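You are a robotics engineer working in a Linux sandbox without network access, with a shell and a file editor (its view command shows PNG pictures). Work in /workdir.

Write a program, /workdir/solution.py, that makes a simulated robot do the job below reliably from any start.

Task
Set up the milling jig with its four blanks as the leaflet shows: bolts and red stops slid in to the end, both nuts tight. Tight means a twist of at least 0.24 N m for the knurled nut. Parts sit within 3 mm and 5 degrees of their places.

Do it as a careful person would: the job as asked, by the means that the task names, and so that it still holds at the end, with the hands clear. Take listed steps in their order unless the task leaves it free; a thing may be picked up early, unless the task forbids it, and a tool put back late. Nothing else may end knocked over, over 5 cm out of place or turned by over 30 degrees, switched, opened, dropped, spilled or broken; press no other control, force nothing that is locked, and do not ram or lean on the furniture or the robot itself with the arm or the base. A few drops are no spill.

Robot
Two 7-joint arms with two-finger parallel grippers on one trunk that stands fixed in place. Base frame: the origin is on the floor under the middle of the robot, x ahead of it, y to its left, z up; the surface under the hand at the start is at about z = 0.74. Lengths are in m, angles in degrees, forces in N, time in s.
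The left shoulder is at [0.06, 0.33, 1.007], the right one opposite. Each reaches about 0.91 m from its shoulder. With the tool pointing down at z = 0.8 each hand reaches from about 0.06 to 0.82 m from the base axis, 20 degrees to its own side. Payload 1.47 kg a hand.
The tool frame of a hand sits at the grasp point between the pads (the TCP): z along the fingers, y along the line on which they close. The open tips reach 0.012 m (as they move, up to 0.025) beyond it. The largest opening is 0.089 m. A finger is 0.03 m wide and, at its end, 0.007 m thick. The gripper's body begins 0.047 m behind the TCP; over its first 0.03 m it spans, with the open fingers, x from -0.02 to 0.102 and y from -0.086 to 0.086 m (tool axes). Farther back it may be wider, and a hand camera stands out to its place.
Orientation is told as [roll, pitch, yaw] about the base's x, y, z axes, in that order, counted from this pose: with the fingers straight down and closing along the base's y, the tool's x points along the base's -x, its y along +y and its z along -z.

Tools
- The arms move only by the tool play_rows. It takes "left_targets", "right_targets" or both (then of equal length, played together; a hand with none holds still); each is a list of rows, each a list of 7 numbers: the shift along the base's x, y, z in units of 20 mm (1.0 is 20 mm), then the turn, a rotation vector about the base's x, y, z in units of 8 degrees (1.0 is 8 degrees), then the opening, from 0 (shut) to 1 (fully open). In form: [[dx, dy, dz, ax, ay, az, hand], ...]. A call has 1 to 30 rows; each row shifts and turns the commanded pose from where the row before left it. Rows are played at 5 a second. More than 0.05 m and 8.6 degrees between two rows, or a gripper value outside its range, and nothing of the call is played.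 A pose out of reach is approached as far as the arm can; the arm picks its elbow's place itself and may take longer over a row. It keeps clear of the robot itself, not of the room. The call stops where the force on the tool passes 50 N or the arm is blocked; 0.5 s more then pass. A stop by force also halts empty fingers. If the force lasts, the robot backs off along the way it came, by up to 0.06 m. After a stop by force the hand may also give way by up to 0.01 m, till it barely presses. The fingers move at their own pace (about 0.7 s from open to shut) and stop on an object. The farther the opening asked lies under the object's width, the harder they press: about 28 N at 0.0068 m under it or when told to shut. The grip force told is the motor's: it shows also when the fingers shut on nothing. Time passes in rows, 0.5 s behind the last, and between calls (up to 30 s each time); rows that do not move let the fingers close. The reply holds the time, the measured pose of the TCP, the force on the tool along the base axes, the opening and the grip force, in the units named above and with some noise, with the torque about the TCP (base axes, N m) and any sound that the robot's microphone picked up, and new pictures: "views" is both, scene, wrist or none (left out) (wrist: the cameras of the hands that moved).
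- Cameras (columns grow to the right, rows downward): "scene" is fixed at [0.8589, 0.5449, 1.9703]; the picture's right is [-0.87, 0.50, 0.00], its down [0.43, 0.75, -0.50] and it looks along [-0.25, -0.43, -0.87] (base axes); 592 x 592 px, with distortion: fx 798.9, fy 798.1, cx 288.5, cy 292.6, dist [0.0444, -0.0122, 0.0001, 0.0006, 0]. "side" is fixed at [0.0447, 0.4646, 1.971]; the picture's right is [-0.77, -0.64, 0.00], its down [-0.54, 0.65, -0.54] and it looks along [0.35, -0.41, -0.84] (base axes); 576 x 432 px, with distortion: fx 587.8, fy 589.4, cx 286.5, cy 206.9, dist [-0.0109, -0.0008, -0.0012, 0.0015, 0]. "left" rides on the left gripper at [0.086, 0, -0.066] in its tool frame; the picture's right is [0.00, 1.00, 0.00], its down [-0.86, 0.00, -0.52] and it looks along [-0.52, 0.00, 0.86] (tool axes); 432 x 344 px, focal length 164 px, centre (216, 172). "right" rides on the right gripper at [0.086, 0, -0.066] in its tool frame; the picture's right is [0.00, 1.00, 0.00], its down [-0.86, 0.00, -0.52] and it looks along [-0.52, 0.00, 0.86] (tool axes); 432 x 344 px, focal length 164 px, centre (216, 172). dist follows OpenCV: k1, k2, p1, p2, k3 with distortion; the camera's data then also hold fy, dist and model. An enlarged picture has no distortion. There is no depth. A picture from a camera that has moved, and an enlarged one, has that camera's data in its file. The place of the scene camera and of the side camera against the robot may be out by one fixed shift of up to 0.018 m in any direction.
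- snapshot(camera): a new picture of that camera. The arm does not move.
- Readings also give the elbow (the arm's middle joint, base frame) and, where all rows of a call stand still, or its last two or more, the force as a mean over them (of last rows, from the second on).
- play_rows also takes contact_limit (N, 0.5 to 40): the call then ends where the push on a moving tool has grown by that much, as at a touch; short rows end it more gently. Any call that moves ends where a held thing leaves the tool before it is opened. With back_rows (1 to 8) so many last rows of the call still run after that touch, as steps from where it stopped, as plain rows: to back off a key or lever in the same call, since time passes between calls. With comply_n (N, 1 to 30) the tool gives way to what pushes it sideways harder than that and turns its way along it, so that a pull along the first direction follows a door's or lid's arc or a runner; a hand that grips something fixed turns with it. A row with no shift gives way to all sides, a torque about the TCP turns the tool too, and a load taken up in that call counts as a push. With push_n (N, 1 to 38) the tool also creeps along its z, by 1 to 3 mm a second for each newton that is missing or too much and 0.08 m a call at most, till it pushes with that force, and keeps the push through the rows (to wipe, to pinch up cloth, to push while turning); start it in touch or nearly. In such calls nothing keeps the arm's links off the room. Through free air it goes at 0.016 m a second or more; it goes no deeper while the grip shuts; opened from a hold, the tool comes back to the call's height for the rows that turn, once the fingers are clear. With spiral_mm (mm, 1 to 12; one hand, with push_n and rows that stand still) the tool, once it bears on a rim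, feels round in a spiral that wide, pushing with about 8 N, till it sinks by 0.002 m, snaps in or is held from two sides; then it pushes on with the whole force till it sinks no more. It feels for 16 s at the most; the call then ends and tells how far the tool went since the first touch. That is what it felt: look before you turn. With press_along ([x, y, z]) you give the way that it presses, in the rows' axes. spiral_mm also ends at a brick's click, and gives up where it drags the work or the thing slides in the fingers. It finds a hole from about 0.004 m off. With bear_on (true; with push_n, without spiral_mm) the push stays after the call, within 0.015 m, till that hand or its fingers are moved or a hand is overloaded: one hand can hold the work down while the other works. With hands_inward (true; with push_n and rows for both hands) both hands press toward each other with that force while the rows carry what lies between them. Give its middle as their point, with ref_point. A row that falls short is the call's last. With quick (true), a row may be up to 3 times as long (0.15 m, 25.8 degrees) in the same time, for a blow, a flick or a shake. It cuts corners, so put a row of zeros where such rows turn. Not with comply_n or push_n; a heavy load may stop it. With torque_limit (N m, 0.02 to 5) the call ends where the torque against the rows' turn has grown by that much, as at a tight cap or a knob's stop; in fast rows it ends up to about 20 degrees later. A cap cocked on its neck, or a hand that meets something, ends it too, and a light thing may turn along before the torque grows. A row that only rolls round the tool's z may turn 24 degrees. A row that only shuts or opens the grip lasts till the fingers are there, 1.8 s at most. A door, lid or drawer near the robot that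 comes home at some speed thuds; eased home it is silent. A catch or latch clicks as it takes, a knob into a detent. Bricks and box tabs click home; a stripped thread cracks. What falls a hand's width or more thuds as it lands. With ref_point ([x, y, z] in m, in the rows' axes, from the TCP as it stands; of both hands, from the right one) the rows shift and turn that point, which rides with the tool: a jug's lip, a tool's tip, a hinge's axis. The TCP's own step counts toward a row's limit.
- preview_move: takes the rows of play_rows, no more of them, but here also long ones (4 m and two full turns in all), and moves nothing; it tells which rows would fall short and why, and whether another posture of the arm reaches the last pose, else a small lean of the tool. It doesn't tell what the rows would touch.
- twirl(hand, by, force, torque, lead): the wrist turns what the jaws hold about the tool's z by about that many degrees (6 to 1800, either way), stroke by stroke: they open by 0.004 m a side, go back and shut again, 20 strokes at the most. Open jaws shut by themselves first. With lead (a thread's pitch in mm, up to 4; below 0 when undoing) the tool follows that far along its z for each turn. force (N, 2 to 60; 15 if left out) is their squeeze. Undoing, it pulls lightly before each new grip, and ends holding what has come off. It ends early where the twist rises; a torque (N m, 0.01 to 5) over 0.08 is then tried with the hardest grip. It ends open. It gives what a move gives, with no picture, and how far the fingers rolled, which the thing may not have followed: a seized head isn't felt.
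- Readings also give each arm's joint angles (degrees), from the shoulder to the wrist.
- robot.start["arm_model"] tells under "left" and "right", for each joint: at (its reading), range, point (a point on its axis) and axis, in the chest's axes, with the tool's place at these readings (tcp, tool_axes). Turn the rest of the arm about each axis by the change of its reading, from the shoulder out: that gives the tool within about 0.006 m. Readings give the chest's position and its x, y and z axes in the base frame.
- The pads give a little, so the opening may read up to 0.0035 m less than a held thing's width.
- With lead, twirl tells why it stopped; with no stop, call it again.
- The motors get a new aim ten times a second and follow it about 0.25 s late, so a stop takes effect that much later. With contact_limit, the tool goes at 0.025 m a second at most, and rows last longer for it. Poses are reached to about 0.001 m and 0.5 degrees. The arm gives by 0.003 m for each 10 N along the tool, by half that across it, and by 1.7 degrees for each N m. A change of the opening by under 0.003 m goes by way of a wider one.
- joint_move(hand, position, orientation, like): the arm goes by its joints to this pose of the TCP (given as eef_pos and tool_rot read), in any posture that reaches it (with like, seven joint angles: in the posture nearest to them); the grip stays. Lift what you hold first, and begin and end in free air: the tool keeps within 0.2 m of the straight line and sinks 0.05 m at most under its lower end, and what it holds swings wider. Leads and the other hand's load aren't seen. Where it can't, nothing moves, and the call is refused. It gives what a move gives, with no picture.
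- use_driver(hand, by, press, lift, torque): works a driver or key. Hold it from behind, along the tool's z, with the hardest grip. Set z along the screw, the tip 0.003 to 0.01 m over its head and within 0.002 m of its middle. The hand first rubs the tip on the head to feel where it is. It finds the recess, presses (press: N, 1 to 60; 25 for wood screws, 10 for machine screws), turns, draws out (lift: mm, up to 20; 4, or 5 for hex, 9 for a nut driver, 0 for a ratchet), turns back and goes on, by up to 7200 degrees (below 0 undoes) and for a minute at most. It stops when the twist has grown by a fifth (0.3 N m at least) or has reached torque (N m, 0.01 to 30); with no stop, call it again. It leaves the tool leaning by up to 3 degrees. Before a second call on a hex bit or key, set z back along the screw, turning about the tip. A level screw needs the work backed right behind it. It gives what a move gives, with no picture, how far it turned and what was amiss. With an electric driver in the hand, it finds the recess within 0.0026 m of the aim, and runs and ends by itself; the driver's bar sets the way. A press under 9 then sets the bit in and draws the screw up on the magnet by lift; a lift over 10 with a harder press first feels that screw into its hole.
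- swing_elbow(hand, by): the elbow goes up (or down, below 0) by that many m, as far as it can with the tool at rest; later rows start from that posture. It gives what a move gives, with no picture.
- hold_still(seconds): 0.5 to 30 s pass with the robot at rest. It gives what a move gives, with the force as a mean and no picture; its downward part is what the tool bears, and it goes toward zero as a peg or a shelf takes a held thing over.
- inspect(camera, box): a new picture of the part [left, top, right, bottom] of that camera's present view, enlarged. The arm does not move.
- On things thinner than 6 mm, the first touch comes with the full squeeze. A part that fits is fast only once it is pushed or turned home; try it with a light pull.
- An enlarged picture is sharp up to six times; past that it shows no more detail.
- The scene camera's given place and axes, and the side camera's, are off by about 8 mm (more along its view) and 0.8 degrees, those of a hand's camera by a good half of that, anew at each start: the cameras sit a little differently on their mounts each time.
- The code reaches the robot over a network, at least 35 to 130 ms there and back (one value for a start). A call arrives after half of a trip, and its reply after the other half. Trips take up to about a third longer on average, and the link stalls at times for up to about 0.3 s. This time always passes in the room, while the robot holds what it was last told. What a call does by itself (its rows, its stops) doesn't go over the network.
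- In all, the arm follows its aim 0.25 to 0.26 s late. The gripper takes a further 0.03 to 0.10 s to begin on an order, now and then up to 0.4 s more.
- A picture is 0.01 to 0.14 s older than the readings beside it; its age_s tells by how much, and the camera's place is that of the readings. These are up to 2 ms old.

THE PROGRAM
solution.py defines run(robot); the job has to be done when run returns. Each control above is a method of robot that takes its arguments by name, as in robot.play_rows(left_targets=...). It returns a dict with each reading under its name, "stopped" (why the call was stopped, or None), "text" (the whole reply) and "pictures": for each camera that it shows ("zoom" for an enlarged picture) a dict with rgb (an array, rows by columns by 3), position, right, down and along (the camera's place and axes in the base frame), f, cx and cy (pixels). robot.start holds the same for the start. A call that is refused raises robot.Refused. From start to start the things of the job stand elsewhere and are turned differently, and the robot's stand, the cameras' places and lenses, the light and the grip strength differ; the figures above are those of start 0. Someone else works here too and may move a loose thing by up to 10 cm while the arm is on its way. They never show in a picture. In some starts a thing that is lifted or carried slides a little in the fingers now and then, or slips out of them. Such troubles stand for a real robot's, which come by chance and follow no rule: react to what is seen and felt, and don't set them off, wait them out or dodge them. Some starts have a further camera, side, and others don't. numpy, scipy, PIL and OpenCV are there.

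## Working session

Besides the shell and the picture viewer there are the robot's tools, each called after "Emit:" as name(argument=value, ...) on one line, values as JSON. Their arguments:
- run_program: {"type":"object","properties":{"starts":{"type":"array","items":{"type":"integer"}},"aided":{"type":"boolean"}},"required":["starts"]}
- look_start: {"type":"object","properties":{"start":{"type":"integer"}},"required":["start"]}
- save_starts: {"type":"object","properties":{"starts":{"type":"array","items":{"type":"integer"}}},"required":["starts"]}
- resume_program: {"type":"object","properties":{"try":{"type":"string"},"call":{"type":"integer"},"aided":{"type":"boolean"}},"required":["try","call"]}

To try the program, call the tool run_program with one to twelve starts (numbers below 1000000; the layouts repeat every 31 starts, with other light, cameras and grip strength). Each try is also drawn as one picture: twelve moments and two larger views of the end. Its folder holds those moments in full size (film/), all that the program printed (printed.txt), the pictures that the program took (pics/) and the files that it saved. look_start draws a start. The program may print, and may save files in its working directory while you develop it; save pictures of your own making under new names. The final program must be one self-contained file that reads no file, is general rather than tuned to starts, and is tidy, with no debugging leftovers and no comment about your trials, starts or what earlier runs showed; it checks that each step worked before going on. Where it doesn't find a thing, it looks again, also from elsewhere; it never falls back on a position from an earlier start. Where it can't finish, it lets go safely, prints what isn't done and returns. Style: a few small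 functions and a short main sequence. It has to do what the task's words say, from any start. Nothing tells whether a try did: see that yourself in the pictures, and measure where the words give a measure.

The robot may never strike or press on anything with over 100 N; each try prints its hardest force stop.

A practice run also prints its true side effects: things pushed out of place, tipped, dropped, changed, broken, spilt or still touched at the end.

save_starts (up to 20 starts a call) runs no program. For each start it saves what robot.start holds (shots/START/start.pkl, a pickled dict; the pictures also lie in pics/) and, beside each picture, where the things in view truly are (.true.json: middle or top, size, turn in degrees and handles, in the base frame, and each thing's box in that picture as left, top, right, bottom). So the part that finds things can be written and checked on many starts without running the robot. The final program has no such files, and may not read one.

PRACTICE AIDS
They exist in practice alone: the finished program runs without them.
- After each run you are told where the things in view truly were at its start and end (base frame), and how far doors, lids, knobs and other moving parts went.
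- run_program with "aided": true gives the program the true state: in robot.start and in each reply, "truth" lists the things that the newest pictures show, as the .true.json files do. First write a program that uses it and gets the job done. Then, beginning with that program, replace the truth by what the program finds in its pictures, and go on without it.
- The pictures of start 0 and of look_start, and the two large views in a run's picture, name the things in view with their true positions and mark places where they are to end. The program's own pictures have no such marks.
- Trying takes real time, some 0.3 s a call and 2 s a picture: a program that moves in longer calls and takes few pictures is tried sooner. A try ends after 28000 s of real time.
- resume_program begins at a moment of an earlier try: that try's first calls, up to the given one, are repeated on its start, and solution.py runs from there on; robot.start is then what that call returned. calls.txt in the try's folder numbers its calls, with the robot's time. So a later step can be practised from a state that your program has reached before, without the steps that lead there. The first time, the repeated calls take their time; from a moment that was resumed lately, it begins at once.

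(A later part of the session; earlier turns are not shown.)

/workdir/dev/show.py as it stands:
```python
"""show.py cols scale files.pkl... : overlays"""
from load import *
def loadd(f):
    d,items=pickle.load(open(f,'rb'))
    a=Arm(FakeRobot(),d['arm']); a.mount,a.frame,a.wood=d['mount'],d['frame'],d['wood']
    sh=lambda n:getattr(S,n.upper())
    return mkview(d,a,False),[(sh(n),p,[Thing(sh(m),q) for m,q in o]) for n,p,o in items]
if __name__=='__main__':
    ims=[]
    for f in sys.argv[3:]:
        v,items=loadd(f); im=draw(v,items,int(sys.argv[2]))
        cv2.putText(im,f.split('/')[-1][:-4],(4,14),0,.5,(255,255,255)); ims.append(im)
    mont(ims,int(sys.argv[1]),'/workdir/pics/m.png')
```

Emit:
run_program(starts=[0,2,5,7,8,9,10,11,12,13,14,15])

```text
start 0: the program ran to its end; ended at 1086 s after 420 calls; force stops 0; side effects: none; picture: runs/020_start0/film.png
truly, at the start (base frame, m): bronze liner middle [0.591, 0.219, 0.757], turned -118.0 degrees; flanged blank middle [0.47, 0.26, 0.771], turned -69.0 degrees; bronze liner middle [0.344, 0.134, 0.757], turned -148.0 degrees; flanged blank middle [0.397, 0.038, 0.771], turned 137.0 degrees; bronze liner middle [0.67, 0.214, 0.757], turned 25.0 degrees; flanged blank middle [0.62, -0.025, 0.771], turned 150.0 degrees; bronze liner middle [0.601, 0.317, 0.757], turned -80.0 degrees; flanged blank middle [0.615, 0.091, 0.771], turned 164.0 degrees; slot bolt middle [0.657, -0.232, 0.79], turned -80.0 degrees; slot stop middle [0.548, -0.287, 0.76], turned -109.0 degrees; bridge clamp middle [0.548, -0.394, 0.747], turned -147.0 degrees; thick washer middle [0.628, -0.327, 0.744], turned -70.0 degrees; slot bolt middle [0.741, -0.256, 0.79], turned -51.0 degrees; slot stop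 middle [0.449, -0.338, 0.76], turned -118.0 degrees; bridge clamp middle [0.628, -0.128, 0.747], turned -38.0 degrees; thick washer middle [0.482, -0.507, 0.744], turned -58.0 degrees
truly, at the end (base frame, m): bronze liner middle [0.54, -0.095, 0.777], turned -149.0 degrees; flanged blank middle [0.541, -0.005, 0.791], turned -99.0 degrees; bronze liner middle [0.54, -0.185, 0.777], turned -158.0 degrees; flanged blank middle [0.54, -0.095, 0.791], turned 117.0 degrees; bronze liner middle [0.54, 0.085, 0.777], turned 26.0 degrees; flanged blank middle [0.539, -0.184, 0.791], turned 160.0 degrees; bronze liner middle [0.54, -0.005, 0.777], turned -120.0 degrees; flanged blank middle [0.541, 0.085, 0.791], turned 154.0 degrees; slot bolt middle [0.539, 0.04, 0.811], turned -94.0 degrees; slot stop middle [0.503, -0.14, 0.78], turned -91.0 degrees; bridge clamp middle [0.54, 0.041, 0.829], turned -90.0 degrees; thick washer middle [0.54, -0.14, 0.84], turned -49.0 degrees; slot bolt middle [0.54, -0.14, 0.811], turned -94.0 degrees; slot stop middle [0.502, 0.04, 0.78], turned -91.0 degrees; bridge clamp middle [0.54, -0.14, 0.829], turned -90.0 degrees; thick washer middle [0.54, 0.04, 0.84], turned 1.0 degrees
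Trouble: a nut slipped out of the right hand
The jig is set up.

start 2: the program ran to its end; ended at 1091 s after 391 calls; force stops 0; side effects: none; picture: runs/020_start2/film.png
truly, at the start (base frame, m): bronze liner middle [0.667, 0.107, 0.757], turned -17.0 degrees; flanged blank middle [0.627, 0.306, 0.771], turned -65.0 degrees; bronze liner middle [0.438, 0.278, 0.757], turned -66.0 degrees; flanged blank middle [0.397, 0.457, 0.771], turned 81.0 degrees; bronze liner middle [0.743, 0.422, 0.757], turned -132.0 degrees; flanged blank middle [0.676, 0.63, 0.771], turned -148.0 degrees; bronze liner middle [0.534, 0.594, 0.757], turned -155.0 degrees; flanged blank middle [0.606, 0.46, 0.771], turned -167.0 degrees; slot bolt middle [0.697, -0.113, 0.79], turned -66.0 degrees; slot stop middle [0.592, -0.132, 0.76], turned -103.0 degrees; bridge clamp middle [0.388, -0.038, 0.747], turned -49.0 degrees; thick washer middle [0.695, -0.039, 0.744], turned 68.0 degrees; slot bolt middle [0.677, -0.184, 0.79], turned -95.0 degrees; slot stop middle [0.477, -0.143, 0.76], turned 52.0 degrees; bridge clamp middle [0.362, -0.13, 0.747], turned -2.0 degrees; thick washer middle [0.52, -0.383, 0.744], turned -179.0 degrees
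truly, at the end (base frame, m): bronze liner middle [0.59, 0.235, 0.777], turned -57.0 degrees; flanged blank middle [0.591, 0.055, 0.791], turned -95.0 degrees; bronze liner middle [0.59, 0.145, 0.777], turned -85.0 degrees; flanged blank middle [0.591, 0.146, 0.791], turned 41.0 degrees; bronze liner middle [0.591, 0.055, 0.777], turned -172.0 degrees; flanged blank middle [0.591, 0.235, 0.791], turned 172.0 degrees; bronze liner middle [0.59, -0.035, 0.777], turned 135.0 degrees; flanged blank middle [0.591, -0.035, 0.791], turned 143.0 degrees; slot bolt middle [0.59, 0.01, 0.811], turned -94.0 degrees; slot stop middle [0.552, 0.19, 0.78], turned -91.0 degrees; bridge clamp middle [0.589, 0.19, 0.829], turned -89.0 degrees; thick washer middle [0.589, 0.19, 0.84], turned 88.0 degrees; slot bolt middle [0.588, 0.19, 0.811], turned -94.0 degrees; slot stop middle [0.553, 0.01, 0.78], turned -91.0 degrees; bridge clamp middle [0.59, 0.01, 0.829], turned 90.0 degrees; thick washer middle [0.59, 0.01, 0.84], turned -138.0 degrees
The jig is set up.

start 5: the program ran to its end; ended at 748 s after 386 calls; force stops 0; side effects: none; picture: runs/020_start5/film.png
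truly, at the start (base frame, m): bronze liner middle [0.625, 0.369, 0.757], turned -148.0 degrees; flanged blank middle [0.615, 0.024, 0.771], turned -169.0 degrees; bronze liner middle [0.31, 0.248, 0.757], turned -167.0 degrees; flanged blank middle [0.424, 0.398, 0.771], turned 10.0 degrees; bronze liner middle [0.309, 0.033, 0.757], turned -44.0 degrees; flanged blank middle [0.402, -0.021, 0.771], turned 36.0 degrees; bronze liner middle [0.607, 0.176, 0.757], turned -85.0 degrees; flanged blank middle [0.748, 0.191, 0.771], turned 67.0 degrees; slot bolt middle [0.652, -0.219, 0.79], turned -122.0 degrees; slot stop middle [0.435, -0.334, 0.76], turned -92.0 degrees; bridge clamp middle [0.626, -0.452, 0.747], turned 86.0 degrees; thick washer middle [0.408, -0.403, 0.744], turned -89.0 degrees; slot bolt middle [0.682, -0.405, 0.79], turned -84.0 degrees; slot stop middle [0.612, -0.375, 0.76], turned -86.0 degrees; bridge clamp middle [0.358, -0.275, 0.747], turned 124.0 degrees; thick washer middle [0.349, -0.534, 0.744], turned -179.0 degrees
truly, at the end (base frame, m): bronze liner middle [0.541, -0.055, 0.777], turned 162.0 degrees; flanged blank middle [0.541, -0.236, 0.791], turned -169.0 degrees; bronze liner middle [0.54, 0.035, 0.777], turned 174.0 degrees; flanged blank middle [0.433, 0.437, 0.764], turned -7.0 degrees; bronze liner middle [0.54, -0.235, 0.777], turned -55.0 degrees; flanged blank middle [0.54, -0.143, 0.791], turned 30.0 degrees; bronze liner middle [0.54, -0.144, 0.777], turned -105.0 degrees; flanged blank middle [0.541, -0.055, 0.791], turned 34.0 degrees; slot bolt middle [0.54, -0.01, 0.81], turned -90.0 degrees; slot stop middle [0.504, -0.19, 0.78], turned -90.0 degrees; bridge clamp middle [0.626, -0.452, 0.747], turned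 86.0 degrees; thick washer middle [0.408, -0.403, 0.744], turned -89.0 degrees; slot bolt middle [0.54, -0.189, 0.81], turned -90.0 degrees; slot stop middle [0.504, -0.01, 0.78], turned -90.0 degrees; bridge clamp middle [0.358, -0.275, 0.747], turned 124.0 degrees; thick washer middle [0.349, -0.534, 0.744], turned -179.0 degrees
Trouble: a blank slipped out of the left hand
Trouble: no blank is to be seen
Trouble: no blank is to be seen
Trouble: no blank is to be seen
Not done, as no blank is to be seen. Still to be mounted: blank, clamp, clamp, washer, washer, nut, nut.

start 7: the program ran to its end; ended at 409 s after 207 calls; force stops 0; side effects: none; picture: runs/020_start7/film.png
truly, at the start (base frame, m): bronze liner middle [0.48, 0.397, 0.757], turned -76.0 degrees; flanged blank middle [0.75, 0.435, 0.771], turned 107.0 degrees; bronze liner middle [0.599, 0.345, 0.757], turned -3.0 degrees; flanged blank middle [0.485, 0.214, 0.771], turned 52.0 degrees; bronze liner middle [0.871, 0.312, 0.757], turned -82.0 degrees; flanged blank middle [0.726, 0.219, 0.771], turned -4.0 degrees; bronze liner middle [0.8, 0.283, 0.757], turned 172.0 degrees; flanged blank middle [0.377, 0.434, 0.771], turned 96.0 degrees; slot bolt middle [0.739, -0.129, 0.79], turned -121.0 degrees; slot stop middle [0.736, -0.078, 0.76], turned -119.0 degrees; bridge clamp middle [0.741, -0.415, 0.747], turned -26.0 degrees; thick washer middle [0.732, 0.014, 0.744], turned 130.0 degrees; slot bolt middle [0.679, -0.272, 0.79], turned -84.0 degrees; slot stop middle [0.624, -0.252, 0.76], turned -105.0 degrees; bridge clamp middle [0.828, -0.262, 0.747], turned 166.0 degrees; thick washer middle [0.479, -0.173, 0.744], turned 25.0 degrees
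truly, at the end (base frame, m): bronze liner middle [0.497, 0.038, 0.761], turned -107.0 degrees; flanged blank middle [0.75, 0.435, 0.771], turned 107.0 degrees; bronze liner middle [0.491, -0.011, 0.762], turned 146.0 degrees; flanged blank middle [0.485, 0.214, 0.771], turned 52.0 degrees; bronze liner middle [0.871, 0.312, 0.757], turned -82.0 degrees; flanged blank middle [0.726, 0.219, 0.771], turned -4.0 degrees; bronze liner middle [0.8, 0.283, 0.757], turned 172.0 degrees; flanged blank middle [0.377, 0.434, 0.771], turned 96.0 degrees; slot bolt middle [0.64, 0.14, 0.81], turned -90.0 degrees; slot stop middle [0.604, -0.04, 0.78], turned -89.0 degrees; bridge clamp middle [0.741, -0.415, 0.747], turned -26.0 degrees; thick washer middle [0.732, 0.014, 0.744], turned 130.0 degrees; slot bolt middle [0.64, -0.04, 0.81], turned -90.0 degrees; slot stop middle [0.604, 0.14, 0.78], turned -89.0 degrees; bridge clamp middle [0.828, -0.262, 0.747], turned 166.0 degrees; thick washer middle [0.479, -0.173, 0.744], turned 25.0 degrees
Trouble: a liner slipped out of the left hand
Trouble: a liner has been moved
Trouble: a liner slipped out of the left hand
Trouble: the left arm doesn't get to its place
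Not done, as the left arm doesn't get to its place. Still to be mounted: liner, liner, liner, liner, blank, blank, blank, blank, clamp, clamp, washer, washer, nut, nut.

start 8: the program ran to its end; ended at 1117 s after 403 calls; force stops 0; side effects: none; picture: runs/020_start8/film.png
truly, at the start (base frame, m): bronze liner middle [0.347, 0.244, 0.757], turned 74.0 degrees; flanged blank middle [0.656, 0.009, 0.771], turned -171.0 degrees; bronze liner middle [0.389, 0.132, 0.757], turned 116.0 degrees; flanged blank middle [0.803, 0.386, 0.771], turned -78.0 degrees; bronze liner middle [0.45, 0.357, 0.757], turned 86.0 degrees; flanged blank middle [0.538, 0.281, 0.771], turned -8.0 degrees; bronze liner middle [0.505, 0.547, 0.757], turned 7.0 degrees; flanged blank middle [0.656, 0.465, 0.771], turned -54.0 degrees; slot bolt middle [0.688, -0.154, 0.79], turned -103.0 degrees; slot stop middle [0.667, -0.065, 0.76], turned 113.0 degrees; bridge clamp middle [0.606, -0.39, 0.747], turned 82.0 degrees; thick washer middle [0.629, -0.156, 0.744], turned 91.0 degrees; slot bolt middle [0.548, -0.275, 0.79], turned -120.0 degrees; slot stop middle [0.585, -0.226, 0.76], turned -66.0 degrees; bridge clamp middle [0.368, -0.406, 0.747], turned 110.0 degrees; thick washer middle [0.616, -0.283, 0.744], turned 121.0 degrees
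truly, at the end (base frame, m): bronze liner middle [0.591, 0.185, 0.777], turned 75.0 degrees; flanged blank middle [0.591, -0.086, 0.791], turned 179.0 degrees; bronze liner middle [0.591, -0.085, 0.777], turned 105.0 degrees; flanged blank middle [0.591, 0.185, 0.791], turned -98.0 degrees; bronze liner middle [0.59, 0.005, 0.777], turned -145.0 degrees; flanged blank middle [0.591, 0.094, 0.791], turned -29.0 degrees; bronze liner middle [0.591, 0.095, 0.777], turned -43.0 degrees; flanged blank middle [0.591, 0.005, 0.791], turned -104.0 degrees; slot bolt middle [0.59, -0.04, 0.811], turned -94.0 degrees; slot stop middle [0.552, 0.14, 0.78], turned -91.0 degrees; bridge clamp middle [0.589, 0.14, 0.829], turned 90.0 degrees; thick washer middle [0.589, -0.04, 0.84], turned 99.0 degrees; slot bolt middle [0.589, 0.14, 0.811], turned -94.0 degrees; slot stop middle [0.553, -0.04, 0.78], turned -91.0 degrees; bridge clamp middle [0.59, -0.04, 0.829], turned 89.0 degrees; thick washer middle [0.589, 0.141, 0.84], turned 158.0 degrees
The jig is set up.

start 9: the program ran to its end; ended at 740 s after 406 calls; force stops 0; side effects: none; picture: runs/020_start9/film.png
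truly, at the start (base frame, m): bronze liner middle [0.441, 0.221, 0.757], turned 64.0 degrees; flanged blank middle [0.605, 0.305, 0.771], turned -4.0 degrees; bronze liner middle [0.679, 0.318, 0.757], turned -82.0 degrees; flanged blank middle [0.639, 0.419, 0.771], turned -101.0 degrees; bronze liner middle [0.838, 0.352, 0.757], turned 25.0 degrees; flanged blank middle [0.689, 0.2, 0.771], turned -73.0 degrees; bronze liner middle [0.552, 0.512, 0.757], turned -1.0 degrees; flanged blank middle [0.387, 0.351, 0.771], turned -77.0 degrees; slot bolt middle [0.585, -0.115, 0.79], turned -60.0 degrees; slot stop middle [0.725, 0.067, 0.76], turned 138.0 degrees; bridge clamp middle [0.428, -0.429, 0.747], turned -154.0 degrees; thick washer middle [0.415, -0.025, 0.744], turned -178.0 degrees; slot bolt middle [0.658, -0.207, 0.79], turned -95.0 degrees; slot stop middle [0.547, -0.202, 0.76], turned -84.0 degrees; bridge clamp middle [0.803, -0.227, 0.747], turned -66.0 degrees; thick washer middle [0.478, -0.163, 0.744], turned -2.0 degrees
truly, at the end (base frame, m): bronze liner middle [0.59, -0.035, 0.777], turned 45.0 degrees; flanged blank middle [0.591, 0.235, 0.791], turned -26.0 degrees; bronze liner middle [0.591, 0.145, 0.777], turned -102.0 degrees; flanged blank middle [0.591, 0.056, 0.791], turned -141.0 degrees; bronze liner middle [0.59, 0.235, 0.777], turned 15.0 degrees; flanged blank middle [0.591, 0.144, 0.791], turned -83.0 degrees; bronze liner middle [0.591, 0.055, 0.777], turned -50.0 degrees; flanged blank middle [0.591, -0.036, 0.791], turned -116.0 degrees; slot bolt middle [0.59, 0.19, 0.81], turned -90.0 degrees; slot stop middle [0.554, 0.011, 0.78], turned -90.0 degrees; bridge clamp middle [0.59, 0.19, 0.829], turned -90.0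 degrees; thick washer middle [0.59, 0.19, 0.84], turned -148.0 degrees; slot bolt middle [0.591, 0.011, 0.81], turned -90.0 degrees; slot stop middle [0.554, 0.19, 0.78], turned -90.0 degrees; bridge clamp middle [0.591, 0.011, 0.829], turned -90.0 degrees; thick washer middle [0.591, 0.01, 0.84], turned 19.0 degrees
Trouble: a stop has slid in the fingers
Trouble: a clamp slipped out of the right hand
Trouble: a nut slipped out of the right hand
Trouble: a nut is no longer where it was
Trouble: a nut is no longer where it was
Trouble: a nut is no longer where it was
Not done, as a nut is no longer where it was. Still to be mounted: nut, nut.

start 10: the program ran to its end; ended at 816 s after 426 calls; force stops 0; side effects: none; picture: runs/020_start10/film.png
truly, at the start (base frame, m): bronze liner middle [0.69, 0.273, 0.757], turned -79.0 degrees; flanged blank middle [0.447, 0.152, 0.771], turned 118.0 degrees; bronze liner middle [0.697, 0.033, 0.757], turned -81.0 degrees; flanged blank middle [0.583, 0.211, 0.771], turned 67.0 degrees; bronze liner middle [0.472, 0.431, 0.757], turned 89.0 degrees; flanged blank middle [0.702, 0.505, 0.771], turned -178.0 degrees; bronze liner middle [0.664, 0.363, 0.757], turned -62.0 degrees; flanged blank middle [0.565, 0.408, 0.771], turned 53.0 degrees; slot bolt middle [0.695, -0.239, 0.79], turned -109.0 degrees; slot stop middle [0.578, -0.23, 0.76], turned -93.0 degrees; bridge clamp middle [0.502, -0.243, 0.747], turned 73.0 degrees; thick washer middle [0.422, -0.041, 0.744], turned -77.0 degrees; slot bolt middle [0.687, -0.165, 0.79], turned -63.0 degrees; slot stop middle [0.658, -0.315, 0.76], turned -117.0 degrees; bridge clamp middle [0.394, -0.128, 0.747], turned 86.0 degrees; thick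 washer middle [0.474, -0.066, 0.744], turned -21.0 degrees
truly, at the end (base frame, m): bronze liner middle [0.59, 0.045, 0.777], turned -107.0 degrees; flanged blank middle [0.59, -0.135, 0.791], turned 98.0 degrees; bronze liner middle [0.59, 0.135, 0.777], turned -94.0 degrees; flanged blank middle [0.591, 0.044, 0.791], turned 47.0 degrees; bronze liner middle [0.59, -0.045, 0.777], turned 35.0 degrees; flanged blank middle [0.591, -0.045, 0.791], turned 132.0 degrees; bronze liner middle [0.59, -0.135, 0.777], turned -115.0 degrees; flanged blank middle [0.612, 0.376, 0.764], turned 60.0 degrees; slot bolt middle [0.59, 0.09, 0.81], turned -90.0 degrees; slot stop middle [0.554, -0.09, 0.78], turned -90.0 degrees; bridge clamp middle [0.502, -0.243, 0.747], turned 73.0 degrees; thick washer middle [0.422, -0.041, 0.744], turned -77.0 degrees; slot bolt middle [0.59, -0.09, 0.81], turned -90.0 degrees; slot stop middle [0.554, 0.09, 0.78], turned -90.0 degrees; bridge clamp middle [0.394, -0.128, 0.747], turned 86.0 degrees; thick washer middle [0.474, -0.066, 0.744], turned -21.0 degrees
Trouble: a liner slipped out of the left hand
Trouble: a blank slipped out of the left hand
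Trouble: no blank is to be seen
Trouble: a blank is no longer where it was
Trouble: no blank is to be seen
Not done, as no blank is to be seen. Still to be mounted: blank, clamp, clamp, washer, washer, nut, nut.

start 11: the program ran to its end; ended at 1062 s after 406 calls; force stops 0; side effects: none; picture: runs/020_start11/film.png
truly, at the start (base frame, m): bronze liner middle [0.321, 0.048, 0.757], turned 58.0 degrees; flanged blank middle [0.517, 0.198, 0.771], turned 29.0 degrees; bronze liner middle [0.273, 0.324, 0.757], turned 43.0 degrees; flanged blank middle [0.554, 0.294, 0.771], turned -149.0 degrees; bronze liner middle [0.739, 0.322, 0.757], turned -75.0 degrees; flanged blank middle [0.633, 0.001, 0.771], turned -4.0 degrees; bronze liner middle [0.465, 0.317, 0.757], turned 77.0 degrees; flanged blank middle [0.613, 0.086, 0.771], turned -165.0 degrees; slot bolt middle [0.572, -0.289, 0.79], turned -118.0 degrees; slot stop middle [0.663, -0.122, 0.76], turned -86.0 degrees; bridge clamp middle [0.433, -0.445, 0.747], turned 168.0 degrees; thick washer middle [0.623, -0.455, 0.744], turned -32.0 degrees; slot bolt middle [0.643, -0.279, 0.79], turned -61.0 degrees; slot stop middle [0.611, -0.208, 0.76], turned -106.0 degrees; bridge clamp middle [0.45, -0.365, 0.747], turned -176.0 degrees; thick washer middle [0.531, -0.448, 0.744], turned 82.0 degrees
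truly, at the end (base frame, m): bronze liner middle [0.54, -0.185, 0.777], turned 41.0 degrees; flanged blank middle [0.541, -0.004, 0.791], turned 10.0 degrees; bronze liner middle [0.54, 0.085, 0.777], turned 94.0 degrees; flanged blank middle [0.541, 0.086, 0.791], turned -180.0 degrees; bronze liner middle [0.54, -0.004, 0.777], turned -115.0 degrees; flanged blank middle [0.539, -0.186, 0.791], turned -4.0 degrees; bronze liner middle [0.54, -0.095, 0.777], turned 38.0 degrees; flanged blank middle [0.541, -0.096, 0.791], turned 175.0 degrees; slot bolt middle [0.539, 0.04, 0.811], turned -94.0 degrees; slot stop middle [0.502, 0.04, 0.78], turned -90.0 degrees; bridge clamp middle [0.54, -0.14, 0.829], turned -90.0 degrees; thick washer middle [0.539, 0.04, 0.84], turned 18.0 degrees; slot bolt middle [0.54, -0.14, 0.811], turned -94.0 degrees; slot stop middle [0.503, -0.14, 0.78], turned -91.0 degrees; bridge clamp middle [0.539, 0.04, 0.829], turned -90.0 degrees; thick washer middle [0.54, -0.14, 0.84], turned 112.0 degrees
Trouble: a liner is no longer where it was
The jig is set up.

start 12: the program ran to its end; ended at 1129 s after 415 calls; force stops 0; side effects: none; picture: runs/020_start12/film.png
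truly, at the start (base frame, m): bronze liner middle [0.337, 0.011, 0.757], turned 100.0 degrees; flanged blank middle [0.612, 0.116, 0.771], turned 17.0 degrees; bronze liner middle [0.412, -0.026, 0.757], turned 13.0 degrees; flanged blank middle [0.645, 0.229, 0.771], turned 93.0 degrees; bronze liner middle [0.461, 0.362, 0.757], turned 41.0 degrees; flanged blank middle [0.5, 0.171, 0.771], turned -101.0 degrees; bronze liner middle [0.538, 0.363, 0.757], turned 0.0 degrees; flanged blank middle [0.622, -0.064, 0.771], turned 12.0 degrees; slot bolt middle [0.6, -0.386, 0.79], turned -85.0 degrees; slot stop middle [0.629, -0.241, 0.76], turned -129.0 degrees; bridge clamp middle [0.713, -0.359, 0.747], turned 21.0 degrees; thick washer middle [0.646, -0.142, 0.744], turned -53.0 degrees; slot bolt middle [0.54, -0.362, 0.79], turned -120.0 degrees; slot stop middle [0.57, -0.441, 0.76], turned -119.0 degrees; bridge clamp middle [0.71, -0.536, 0.747], turned -6.0 degrees; thick washer middle [0.396, -0.271, 0.744], turned 144.0 degrees
truly, at the end (base frame, m): bronze liner middle [0.54, -0.285, 0.777], turned 90.0 degrees; flanged blank middle [0.54, -0.104, 0.791], turned -3.0 degrees; bronze liner middle [0.541, -0.194, 0.777], turned 15.0 degrees; flanged blank middle [0.54, -0.015, 0.791], turned 64.0 degrees; bronze liner middle [0.54, -0.015, 0.777], turned -8.0 degrees; flanged blank middle [0.542, -0.194, 0.791], turned -110.0 degrees; bronze liner middle [0.54, -0.105, 0.777], turned -50.0 degrees; flanged blank middle [0.541, -0.285, 0.791], turned 23.0 degrees; slot bolt middle [0.54, -0.06, 0.811], turned -94.0 degrees; slot stop middle [0.503, -0.24, 0.78], turned -91.0 degrees; bridge clamp middle [0.54, -0.06, 0.829], turned 90.0 degrees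; thick washer middle [0.539, -0.239, 0.84], turned -60.0 degrees; slot bolt middle [0.54, -0.24, 0.811], turned -94.0 degrees; slot stop middle [0.503, -0.06, 0.78], turned -91.0 degrees; bridge clamp middle [0.54, -0.239, 0.829], turned 89.0 degrees; thick washer middle [0.54, -0.06, 0.84], turned 163.0 degrees
The jig is set up.

start 13: the program ran to its end; ended at 1150 s after 437 calls; force stops 0; side effects: none; picture: runs/020_start13/film.png
truly, at the start (base frame, m): bronze liner middle [0.384, 0.167, 0.757], turned -108.0 degrees; flanged blank middle [0.59, 0.443, 0.771], turned 109.0 degrees; bronze liner middle [0.481, 0.254, 0.757], turned 100.0 degrees; flanged blank middle [0.574, 0.261, 0.771], turned -103.0 degrees; bronze liner middle [0.38, 0.401, 0.757], turned 143.0 degrees; flanged blank middle [0.611, 0.113, 0.771], turned -142.0 degrees; bronze liner middle [0.491, 0.455, 0.757], turned -151.0 degrees; flanged blank middle [0.748, 0.296, 0.771], turned 46.0 degrees; slot bolt middle [0.733, -0.225, 0.79], turned -92.0 degrees; slot stop middle [0.609, -0.237, 0.76], turned -47.0 degrees; bridge clamp middle [0.308, -0.295, 0.747], turned -177.0 degrees; thick washer middle [0.409, -0.306, 0.744], turned 115.0 degrees; slot bolt middle [0.626, -0.344, 0.79], turned -60.0 degrees; slot stop middle [0.487, -0.261, 0.76], turned -109.0 degrees; bridge clamp middle [0.508, -0.53, 0.747], turned -115.0 degrees; thick washer middle [0.474, -0.426, 0.744], turned -135.0 degrees
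truly, at the end (base frame, m): bronze liner middle [0.54, -0.185, 0.777], turned -118.0 degrees; flanged blank middle [0.541, -0.185, 0.791], turned 49.0 degrees; bronze liner middle [0.541, 0.086, 0.777], turned 77.0 degrees; flanged blank middle [0.54, -0.005, 0.791], turned -133.0 degrees; bronze liner middle [0.541, -0.095, 0.777], turned 83.0 degrees; flanged blank middle [0.541, -0.095, 0.791], turned -162.0 degrees; bronze liner middle [0.54, -0.005, 0.777], turned 148.0 degrees; flanged blank middle [0.541, 0.086, 0.791], turned 16.0 degrees; slot bolt middle [0.54, -0.14, 0.811], turned -94.0 degrees; slot stop middle [0.503, -0.14, 0.78], turned -91.0 degrees; bridge clamp middle [0.54, -0.14, 0.829], turned -90.0 degrees; thick washer middle [0.54, -0.14, 0.84], turned 135.0 degrees; slot bolt middle [0.54, 0.04, 0.811], turned -94.0 degrees; slot stop middle [0.503, 0.04, 0.78], turned -91.0 degrees; bridge clamp middle [0.54, 0.04, 0.829], turned -90.0 degrees; thick washer middle [0.54, 0.04, 0.84], turned -85.0 degrees
The jig is set up.

start 14: the program ran to its end; ended at 1096 s after 415 calls; force stops 0; side effects: none; picture: runs/020_start14/film.png
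truly, at the start (base frame, m): bronze liner middle [0.659, -0.099, 0.757], turned -122.0 degrees; flanged blank middle [0.605, 0.096, 0.771], turned -113.0 degrees; bronze liner middle [0.461, 0.295, 0.757], turned 4.0 degrees; flanged blank middle [0.325, 0.087, 0.771], turned -69.0 degrees; bronze liner middle [0.474, 0.367, 0.757], turned -68.0 degrees; flanged blank middle [0.645, -0.006, 0.771], turned -175.0 degrees; bronze liner middle [0.556, 0.38, 0.757], turned -63.0 degrees; flanged blank middle [0.656, 0.227, 0.771], turned -129.0 degrees; slot bolt middle [0.681, -0.201, 0.79], turned -85.0 degrees; slot stop middle [0.439, -0.33, 0.76], turned -77.0 degrees; bridge clamp middle [0.581, -0.46, 0.747], turned -63.0 degrees; thick washer middle [0.383, -0.25, 0.744], turned 37.0 degrees; slot bolt middle [0.66, -0.382, 0.79], turned -125.0 degrees; slot stop middle [0.669, -0.292, 0.76], turned -86.0 degrees; bridge clamp middle [0.476, -0.581, 0.747], turned 81.0 degrees; thick washer middle [0.625, -0.231, 0.744], turned 76.0 degrees
truly, at the end (base frame, m): bronze liner middle [0.541, -0.234, 0.777], turned -103.0 degrees; flanged blank middle [0.54, 0.035, 0.791], turned -124.0 degrees; bronze liner middle [0.54, -0.145, 0.777], turned -36.0 degrees; flanged blank middle [0.541, -0.145, 0.791], turned -89.0 degrees; bronze liner middle [0.54, -0.055, 0.777], turned -118.0 degrees; flanged blank middle [0.541, -0.234, 0.791], turned -165.0 degrees; bronze liner middle [0.54, 0.035, 0.777], turned -103.0 degrees; flanged blank middle [0.541, -0.054, 0.791], turned -159.0 degrees; slot bolt middle [0.539, -0.19, 0.811], turned -94.0 degrees; slot stop middle [0.503, -0.01, 0.78], turned -91.0 degrees; bridge clamp middle [0.539, -0.19, 0.829],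 turned -90.0 degrees; thick washer middle [0.54, -0.01, 0.84], turned 52.0 degrees; slot bolt middle [0.54, -0.01, 0.811], turned -94.0 degrees; slot stop middle [0.502, -0.19, 0.78], turned -91.0 degrees; bridge clamp middle [0.54, -0.01, 0.829], turned 90.0 degrees; thick washer middle [0.539, -0.19, 0.84], turned 86.0 degrees
The jig is set up.

start 15: the program ran to its end; ended at 1162 s after 462 calls; force stops 0; side effects: none; picture: runs/020_start15/film.png
truly, at the start (base frame, m): bronze liner middle [0.355, 0.109, 0.757], turned 104.0 degrees; flanged blank middle [0.421, -0.032, 0.771], turned 164.0 degrees; bronze liner middle [0.397, 0.308, 0.757], turned 38.0 degrees; flanged blank middle [0.719, 0.45, 0.771], turned -7.0 degrees; bronze liner middle [0.524, 0.484, 0.757], turned -168.0 degrees; flanged blank middle [0.68, -0.013, 0.771], turned 119.0 degrees; bronze liner middle [0.561, 0.404, 0.757], turned -139.0 degrees; flanged blank middle [0.368, 0.408, 0.771], turned 59.0 degrees; slot bolt middle [0.665, -0.179, 0.79], turned -88.0 degrees; slot stop middle [0.708, -0.103, 0.76], turned 17.0 degrees; bridge clamp middle [0.388, -0.461, 0.747], turned -19.0 degrees; thick washer middle [0.658, -0.266, 0.744], turned 176.0 degrees; slot bolt middle [0.585, -0.271, 0.79], turned -81.0 degrees; slot stop middle [0.5, -0.166, 0.76], turned -81.0 degrees; bridge clamp middle [0.607, -0.362, 0.747], turned -97.0 degrees; thick washer middle [0.42, -0.173, 0.744], turned 166.0 degrees
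truly, at the end (base frame, m): bronze liner middle [0.591, -0.085, 0.777], turned 100.0 degrees; flanged blank middle [0.59, 0.094, 0.791], turned -176.0 degrees; bronze liner middle [0.59, 0.095, 0.777], turned 9.0 degrees; flanged blank middle [0.591, -0.085, 0.791], turned -52.0 degrees; bronze liner middle [0.59, 0.185, 0.777], turned 152.0 degrees; flanged blank middle [0.59, 0.185, 0.791], turned 81.0 degrees; bronze liner middle [0.59, 0.005, 0.777], turned 173.0 degrees; flanged blank middle [0.591, 0.005, 0.791], turned 9.0 degrees; slot bolt middle [0.59, 0.14, 0.811], turned -94.0 degrees; slot stop middle [0.553, -0.04, 0.78], turned -91.0 degrees; bridge clamp middle [0.59, -0.039, 0.829], turned 90.0 degrees; thick washer middle [0.589, -0.039, 0.84], turned -174.0 degrees; slot bolt middle [0.59, -0.04, 0.811], turned -94.0 degrees; slot stop middle [0.553, 0.14, 0.78], turned -90.0 degrees; bridge clamp middle [0.59, 0.14, 0.829], turned -90.0 degrees; thick washer middle [0.59, 0.14, 0.84], turned -164.0 degrees
Trouble: a liner slipped out of the right hand
Trouble: a liner slipped out of the right hand
Trouble: a liner is no longer where it was
Trouble: a blank slipped out of the left hand
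Trouble: a blank slipped out of the left hand
The jig is set up.
```

```bash
cd /workdir
cp solution.py dev/good_020.py
for s in 0 5 7 9 10 15; do echo "=== $s"; grep -v -E "scatter|fit |pic |gone" runs/020_start$s/log.txt | grep -B3 -E "TROUBLE.*(slipped|slid)" | cut -c1-420; done
```

```text
=== 0
  839 1302   71       . play_rows {'right_targets': 12, 'contact_limit': 3} [ 330.3 -532.1  772.3] [140.   -0.1   0.1] F [ 0.7 -0.1 -0.3] M [-0.01  0.    0.  ] o 0.0462 j [-25   0 -12 156   0  24   4] 
  840 1304   71       . play_rows {'right_targets': 1} [ 329.9 -533.2  772.4] [140.   -0.1   0.1] F [-0.5  0.1 -0.6] M [0.05 0.03 0.02] o 0.0362 j [-25   0 -12 156   0  24   4] 
  842 1307   71       . play_rows {'right_targets': 18} [ 351.  -494.2  919.2] [145.7   0.    0.3] F [0.1 1.9 0.8] M [-0.11  0.04  0.01] o 0 j [-22 -23  -7 148  -4  56   8] stopped in row 8 (right hand): the held thing left the tool; the commanded pose is now the measured one
  842 1307   71 TROUBLE a nut slipped out of the right hand
=== 5
  484  799   58       . play_rows {'left_targets': 15, 'contact_limit': 3} [423.2 392.7 805.5] [-169.9    0.1   -0.1] F [ 0.9 -0.2  0.6] M [0.01 0.   0.02] o 0.0679 j [-21  -1  11 149   0  32  -1] 
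  486  801   58       . play_rows {'left_targets': 1} [423.1 392.9 805.6] [-169.9    0.1    0.1] F [ 0.  -0.4  1. ] M [-0.02 -0.02 -0.01] o 0.058 j [-21  -1  11 149   0  32  -1] 
  488  803   58       . play_rows {'left_targets': 18} [435.2 350.4 949.2] [-174.3    0.4    0.1] F [ 0.  -1.3  0.7] M [ 0.1   0.05 -0.03] o 0 j [-19 -17  14 137   5  60  -3] stopped in row 8 (left hand): the held thing left the tool; the commanded pose is now the measured one
  488  803   58 TROUBLE a blank slipped out of the left hand
=== 7
  333  536   51       . play_rows {'left_targets': 1} [480.  397.1 786.2] [-170.     0.1    0. ] F [-0.1  0.2  0. ] M [ 0.02 -0.02  0.01] o 0.0439 j [-36  12  26 138 -10  32   8] 
  337  542   51       . play_rows {'left_targets': 16} [470.5  19.8 931.4] [140.2  -0.1   0.1] F [ 0.2 -0.1  0.2] M [-0.04  0.02 -0.02] o 0 j [ -9  15  50 110 -13  61   7] stopped in row 16 (left hand): the held thing left the tool; the commanded pose is now the measured one
  337  542   51         | heard: thud
  337  542   51 TROUBLE a liner slipped out of the left hand
--
  367  591   61       . play_rows {'left_targets': 1} [599.9 345.3 785.8] [-179.8    0.3    0.1] F [-1.   0.2 -0.4] M [ 0.02  0.   -0.05] o 0.0439 j [  9  28 -12 112   8  41  -8] 
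  370  594   61       . play_rows {'left_targets': 16} [554.2 231.8 930.6] [165.8   0.5   0.3] F [-1.4 -4.4 -0.1] M [ 0.35 -0.1   0.  ] o 0.0002 j [ 17   8  -6 114   2  58  -4] stopped in row 10 (left hand): the held thing left the tool; the commanded pose is now the measured one
  370  594   61         | heard: thud
  370  594   61 TROUBLE a liner slipped out of the left hand
=== 9
  204  349   41       . play_rows {'right_targets': 5} [483.8 186.3 839.8] [0.8 0.  0.1] F [ 0.5  0.  -0.2] M [ 0.01 -0.03 -0.02] o 0.0116 j [  27   56   42   65  -36   71 -114] 
  204  352   42    hold stop [13.5533  0.6925 12.1084] [-0.3107 20.7484 -0.095 ] [0.3287 0.1929 0.4961]
  204  352   42    jig [-0.61   -0.2053  0.3854] 0.2052 0.8795
  204  352   42 TROUBLE a stop has slid in the fingers
--
  588  896   69       . play_rows {'right_targets': 10, 'contact_limit': 3} [ 422.7 -435.   770.2] [-153.4   24.4    0.1] F [-0.3  1.7  0.4] M [-0.01 -0.01  0.01] o 0.0361 j [  17    6  -32  153   80   19 -116] 
  589  898   69       . play_rows {'right_targets': 1} [ 422.9 -435.1  770.2] [-153.4   23.9    0.1] F [0.  0.5 0.5] M [ 0.01 -0.04  0.  ] o 0.026 j [  17    6  -32  153   78   18 -115] 
  591  901   69       . play_rows {'right_targets': 21} [ 429.5 -410.7  914.6] [-150.6   23.8    0.3] F [1.2 1.9 0. ] M [-0.17  0.06 -0.06] o 0 j [  0 -25 -19 156  17  33 -60] stopped in row 8 (right hand): the held thing left the tool; the commanded pose is now the measured one
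  591  901   69 TROUBLE a clamp slipped out of the right hand
--
  713 1076   76       . play_rows {'right_targets': 1} [ 536.7 -357.2  771.3] [-179.9   -0.     0. ] F [ 0.1 -0.3  0.5] M [-0.04  0.03 -0.02] o 0.0357 j [-24  22  21 126 -14  34   7] 
  716 1081   76       . play_rows {'right_targets': 15} [ 489.  -238.3  917.9] [-164.     0.5    0.3] F [-0.4  2.4  1.2] M [-0.15  0.    0.05] o 0 j [-18  -2  31 128   1  54  -4] stopped in row 10 (right hand): the held thing left the tool; the commanded pose is now the measured one
  716 1081   76         | heard: thud
  716 1081   76 TROUBLE a nut slipped out of the right hand
=== 10
  364  612   59       . play_rows {'left_targets': 11, 'contact_limit': 3} [689.4 273.8 785.3] [160.3   0.1  -0. ] F [0.8 0.  0.2] M [ 0.   -0.01 -0.02] o 0.0545 j [  8  44  -4  84   3  52 -16] 
  365  614   59       . play_rows {'left_targets': 1} [689.3 273.8 785.3] [160.3   0.1  -0.1] F [ 0.3 -0.9  0.3] M [-0.01  0.   -0.01] o 0.0436 j [  8  44  -4  84   3  52 -16] 
  367  617   59       . play_rows {'left_targets': 14} [664.6 253.5 929.6] [158.3   0.1   0.1] F [-0.2 -2.6 -0.3] M [ 0.24  0.   -0.05] o 0 j [  9  29  -3  83   2  68 -16] stopped in row 9 (left hand): the held thing left the tool; the commanded pose is now the measured one
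  367  618   59 TROUBLE a liner slipped out of the left hand
--
  516  825   74       . play_rows {'left_targets': 1} [563.3 408.5 806.6] [-179.9    0.1    0.2] F [ 0.3  0.  -0.1] M [0.03 0.04 0.05] o 0.0574 j [ 12  22 -22 118  12  42 -18] 
  519  828   74       . play_rows {'left_targets': 16} [571.1 289.4 951.8] [167.    0.3   0.4] F [ 0.5 -4.1  0.3] M [ 0.38 -0.01 -0.01] o 0 j [ 20  10 -16 108   4  63 -11] stopped in row 10 (left hand): the held thing left the tool; the commanded pose is now the measured one
  519  828   74         | heard: thud
  519  828   74 TROUBLE a blank slipped out of the left hand
=== 15
  304  510   51       . play_rows {'right_targets': 10, 'contact_limit': 3} [356.8 108.8 784.3] [-120.     0.     0.3] F [0.2 0.  0.6] M [-0.03  0.02  0.02] o 0.054 j [ 48  26   9 115  -6  40   1] 
  305  512   51       . play_rows {'right_targets': 1} [357.1 108.7 784.5] [-120.1    0.     0.3] F [-0.2 -0.3  0.4] M [-0.01  0.    0.  ] o 0.0423 j [ 48  26   9 115  -6  40   1] 
  307  515   51       . play_rows {'right_targets': 15} [403.7  70.9 930.3] [-122.2    0.     0.6] F [ 0.9 -1.4  0.7] M [0.15 0.18 0.  ] o 0 j [ 42  12   9 107  -3  60  -6] stopped in row 9 (right hand): the held thing left the tool; the commanded pose is now the measured one
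  307  515   51 TROUBLE a liner slipped out of the right hand
--
  317  532   52       . play_rows {'right_targets': 11, 'contact_limit': 3} [349.  109.8 784.9] [-120.     0.    -0.2] F [ 0.3 -0.3 -0.2] M [ 0.01 -0.01 -0.01] o 0.0542 j [ 46  26  11 115  -7  40   2] 
  319  534   52       . play_rows {'right_targets': 1} [349.1 109.9 784.9] [-120.     0.    -0.2] F [ 0.1  0.5 -0.2] M [-0.03  0.02  0.  ] o 0.043 j [ 46  26  11 115  -7  40   2] 
  321  537   52       . play_rows {'right_targets': 15} [366.9  94.3 929.9] [-121.     0.1   -0.1] F [ 1.2 -0.2  0.2] M [ 0.11  0.16 -0.02] o 0.0001 j [ 43  12  12 108  -3  60  -3] stopped in row 8 (right hand): the held thing left the tool; the commanded pose is now the measured one
  321  537   52 TROUBLE a liner slipped out of the right hand
--
  516  815   67       . play_rows {'left_targets': 14, 'contact_limit': 3} [679.2  -9.4 805.8] [140.1  12.   -0.1] F [ 0.4  0.6 -0.3] M [-0.01  0.    0.01] o 0.068 j [ 26  49   4  76   0  44 -12] 
  518  817   67       . play_rows {'left_targets': 1} [679.2  -9.6 806.2] [140.1  12.    0. ] F [-0.5 -0.8  0.3] M [ 0.    0.   -0.01] o 0.0578 j [ 26  49   4  76   0  44 -12] 
  520  820   67       . play_rows {'left_targets': 14} [657.7  36.3 952.7] [140.4  12.2  -0.4] F [2.  2.3 1.7] M [-0.19  0.15 -0.04] o 0.0003 j [ 22  30   4  81   1  56 -14] stopped in row 10 (left hand): the held thing left the tool; the commanded pose is now the measured one
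  520  820   67 TROUBLE a blank slipped out of the left hand
--
  530  834   68       . play_rows {'left_targets': 14, 'contact_limit': 3} [670.6 -18.3 806.3] [160.3  12.1  -0. ] F [-0.2  0.6  0.3] M [-0.01 -0.01 -0.02] o 0.0681 j [31 48 -1 78 -2 43 12] 
  532  836   68       . play_rows {'left_targets': 1} [670.5 -18.8 805.9] [160.2  12.2  -0.1] F [-1.2  0.6 -1.2] M [ 0.09 -0.07  0.  ] o 0.0575 j [31 48 -1 78 -2 43 12] 
  534  838   68       . play_rows {'left_targets': 13} [668.   -2.5 952.6] [159.3  12.8  -0.2] F [0.4 1.6 0.6] M [-0.16  0.11 -0.01] o 0 j [30 36  0 72 -2 59 10] stopped in row 8 (left hand): the held thing left the tool; the commanded pose is now the measured one
  534  838   68 TROUBLE a blank slipped out of the left hand
```

```bash
cd /workdir/dev && ls ../runs/020_start{5,7,9,10}/*slip* && python show.py 3 1 ../runs/020_start{5,7,9,10}/*slip*.pkl && python brief.py 020_start7 020_start9 020_start10 | grep -A14 "slipped" | cut -c1-200
```

```text
../runs/020_start10/d032_slip.pkl
../runs/020_start10/d052_slip.pkl
../runs/020_start5/d048_slip.pkl
../runs/020_start7/d024_slip.pkl
../runs/020_start7/d026_slip.pkl
../runs/020_start9/d062_slip.pkl
../runs/020_start9/d080_slip.pkl
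 337    !! TROUBLE a liner slipped out of the left hand
      
 339    !! found liner [0.5943 0.3023]
      
 339 liner  l r7.0 L0 w44 s0 ASIDE
 350    !! moved liner [0.5943 0.3023] [0.8379 0.3214]
      
 350    !! TROUBLE a liner has been moved
      
 352 liner  l r7.0 L0 w44 s0 ASIDE |m 0.0,0.7 0d q0.83
 370    !! . play_rows {'left_targets': 16} [554.2 231.8 930.6] [165.8   0.5   0.3] F [-1.4 -4.4 -0.1] M [ 0.35 -0.1   0.  ] o 0.0002 j [ 17   8  -6 114   2  58  -4] stopped in row 10 (left hand): the
      
 370    !! | heard: thud
      
 370    !! TROUBLE a liner slipped out of the left hand
      
 372    !! found liner [0.6022 0.3451]
      
 372 liner  l r7.0 L0 w44 s0 ASIDE |m 0.0,0.2 0d q0.82
 393    !! TROUBLE the left arm doesn't get to its place
       |h -1.9,-2.2,0.0 -0,0,-0 q0.40/0.31/0.25 set 4.3,-7.1,19.5
end   409  656   67 
== 020_start9
  35    !! calibrated left [-1.433  -0.3668  0.0567] [-2.7562 -2.5573  4.6735] [ 0.1235 -0.3019 -0.4822] [588.4803 100.0741 740.7625] [ 0.3163 -0.1045 -0.0413] [0.9205 0.8723 0.9013]
  70    !! calibrated right [ 1.1575 -0.0813  0.2499] [0.2779 0.8489 4.66  ] [-0.1646 -0.0011 -0.058 ] [591.1438 100.0769 739.7676] [ 0.3873 -0.0804 -0.0009] [0.9377 0.9123 0.8979]
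  74    !! leaflet [0.7917 0.075 ] [-0.6065 30.      0.    ] 0.6666
  74    !! missing []
  74 bolt   l r7.0 L0 w10 s5 |m 0.1,-0.7 -0d q0.69 |h -0.1,0.1,-0.0 1,0,0 q0.65/0.52/0.48 j0.7 q0.89 apr -0.1,-0.1,-0.7 sli 0.4,-0.1,-1.1 |m -0.3,0.8 0d q0.62
 140 bolt   r r7.0 L0 w10 s0 |m -0.2,-0.0 0d q0.74 |h -0.3,0.1,0.0 1,0,0 q0.63/0.62/0.54 j0.4 q0.80 apr -0.1,-0.0,-0.5 sli -0.2,0.6,-0.5 |m 0.1,0.1 6d q0.67
--
 591    !! TROUBLE a clamp slipped out of the right hand
      
 594    !! found clamp [ 0.4124 -0.4276]
      
 594 clamp  r r7.0 L24 w26 s5 |m -0.5,-0.9 1d q0.83 |h 0.7,0.3,0.0 -0,0,0 q0.72/0.63/0.62 j0.9 q0.81 b-3.0,-3.0 q0.00 low 0.7,0.4,37.6 low 0.2,-0.1,-0.7 |m -0.2,-0.4 0d q0.75
 620 clamp  r r7.0 L12 w72 s0 |m 0.7,-0.2 0d q0.82 |h -2.4,0.7,3.6 -0,0,0 q0.55/0.69/0.63 j0.5 q0.87 b0.5,0.1 q0.56 low 0.3,0.3,-1.2 |m 0.9,0.8 -0d q0.78
 646 washer l r7.0 L0 w25 s0 |m 0.1,-0.2 0d q0.79 |h -0.1,-0.7,0.0 -0,0,0 q0.65/0.59/0.50 j0.2 q0.82 b0.2,0.1 q0.48 low 1.4,-0.3,-0.5 |m 0.5,-0.1 0d q0.66
 673 washer l r7.0 L0 w25 s0 |m -0.1,0.1 0d q0.79 |h 0.5,-0.6,0.0 0,0,-0 q0.72/0.68/0.61 j0.9 q0.84 b0.3,0.6 q0.48 low 1.1,-0.3,-0.8 |m 1.6,0.2 0d q0.74
 695 nut    r r7.0 L0 w36 s0 ASIDE |m -0.2,-0.6 0d q0.70
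 716    !! . play_rows {'right_targets': 15} [ 489.  -238.3  917.9] [-164.     0.5    0.3] F [-0.4  2.4  1.2] M [-0.15  0.    0.05] o 0 j [-18  -2  31 128   1  54  -4] stopped in row 10 (right hand): 
      
 716    !! | heard: thud
      
 716    !! TROUBLE a nut slipped out of the right hand
      
 718    !! found nut [ 0.5301 -0.4162]
      
 718 nut    r r7.0 L0 w36 s0 ASIDE |m 5.9,-6.3 0d q0.16
 723    !! TROUBLE a nut is no longer where it was
      
 725    !! found nut [ 0.5323 -0.4256]
      
 725 nut    r r7.0 L0 w36 s0 ASIDE |m 0.5,-2.0 0d q0.32
 729    !! TROUBLE a nut is no longer where it was
      
 731    !! found nut [ 0.5324 -0.4262]
      
 731 nut    r r7.0 L0 w36 s0 ASIDE |m 3.8,-0.8 0d q0.30
--
 367    !! TROUBLE a liner slipped out of the left hand
      
 370    !! found liner [0.7103 0.2662]
      
 370 liner  l r7.0 L0 w44 s0 |m 0.0,0.2 0d q0.80 |h -0.3,-0.2,0.0 -0,0,-0 q0.75/0.72/0.65 j0.3 q0.80 low 0.5,-0.4,-0.7 |m 1.1,-0.6 0d q0.87
 393 liner  l r7.0 L12 w44 s0 ASIDE |m 0.4,0.3 0d q0.77 |h -0.3,-0.3,0.0 0,0,0 q0.78/0.73/0.65 set 0.7,-0.3,-1.0
 419 liner  l r7.0 L0 w44 s0 |m 0.9,-0.4 0d q0.77 |h 0.2,-0.4,0.0 -0,0,0 q0.78/0.74/0.68 j0.3 q0.80 low 1.4,-0.6,-0.3 |m 0.3,-0.1 0d q0.85
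 442 blank  r r7.0 L0 w58 s0 |m 0.0,-0.0 0d q0.75 |h -0.6,0.1,1.0 -0,0,0 q0.67/0.69/0.62 j0.3 q0.79 low -0.1,0.4,-0.0 |m -0.2,0.3 0d q0.82
 473 blank  l r7.0 L0 w58 s0 |m 0.4,0.5 0d q0.79 |h -0.8,-0.0,0.0 -0,0,0 q0.72/0.67/0.60 j0.2 q0.80 low 0.5,0.2,-0.3 |m 1.0,0.3 0d q0.80
 505 blank  l r7.0 L0 w58 s0 |m 0.6,-0.4 0d q0.78
 519    !! . play_rows {'left_targets': 16} [571.1 289.4 951.8] [167.    0.3   0.4] F [ 0.5 -4.1  0.3] M [ 0.38 -0.01 -0.01] o 0 j [ 20  10 -16 108   4  63 -11] stopped in row 10 (left hand): the held
      
 519    !! | heard: thud
      
 519    !! TROUBLE a blank slipped out of the left hand
      
 614    !! missing [[blank 1]]
      
 614 blank  l r7.0 L0 w58 s0 |m 0.3,0.2 0d q0.72 |h 0.2,-0.1,0.0 -0,0,-0 q0.70/0.65/0.57 j0.1 q0.79 low 1.0,-0.8,0.2 |m 1.0,-0.5 0d q0.78
 645    !! TROUBLE no blank is to be seen
      
 714    !! found blank [0.6433 0.3618]
      
 714 blank  l r7.0 L0 w58 s0 |m 6.3,-5.9 0d q0.20
 720    !! TROUBLE a blank is no longer where it was
      
 808    !! missing [[blank 1]]
      
 808    !! TROUBLE no blank is to be seen
```

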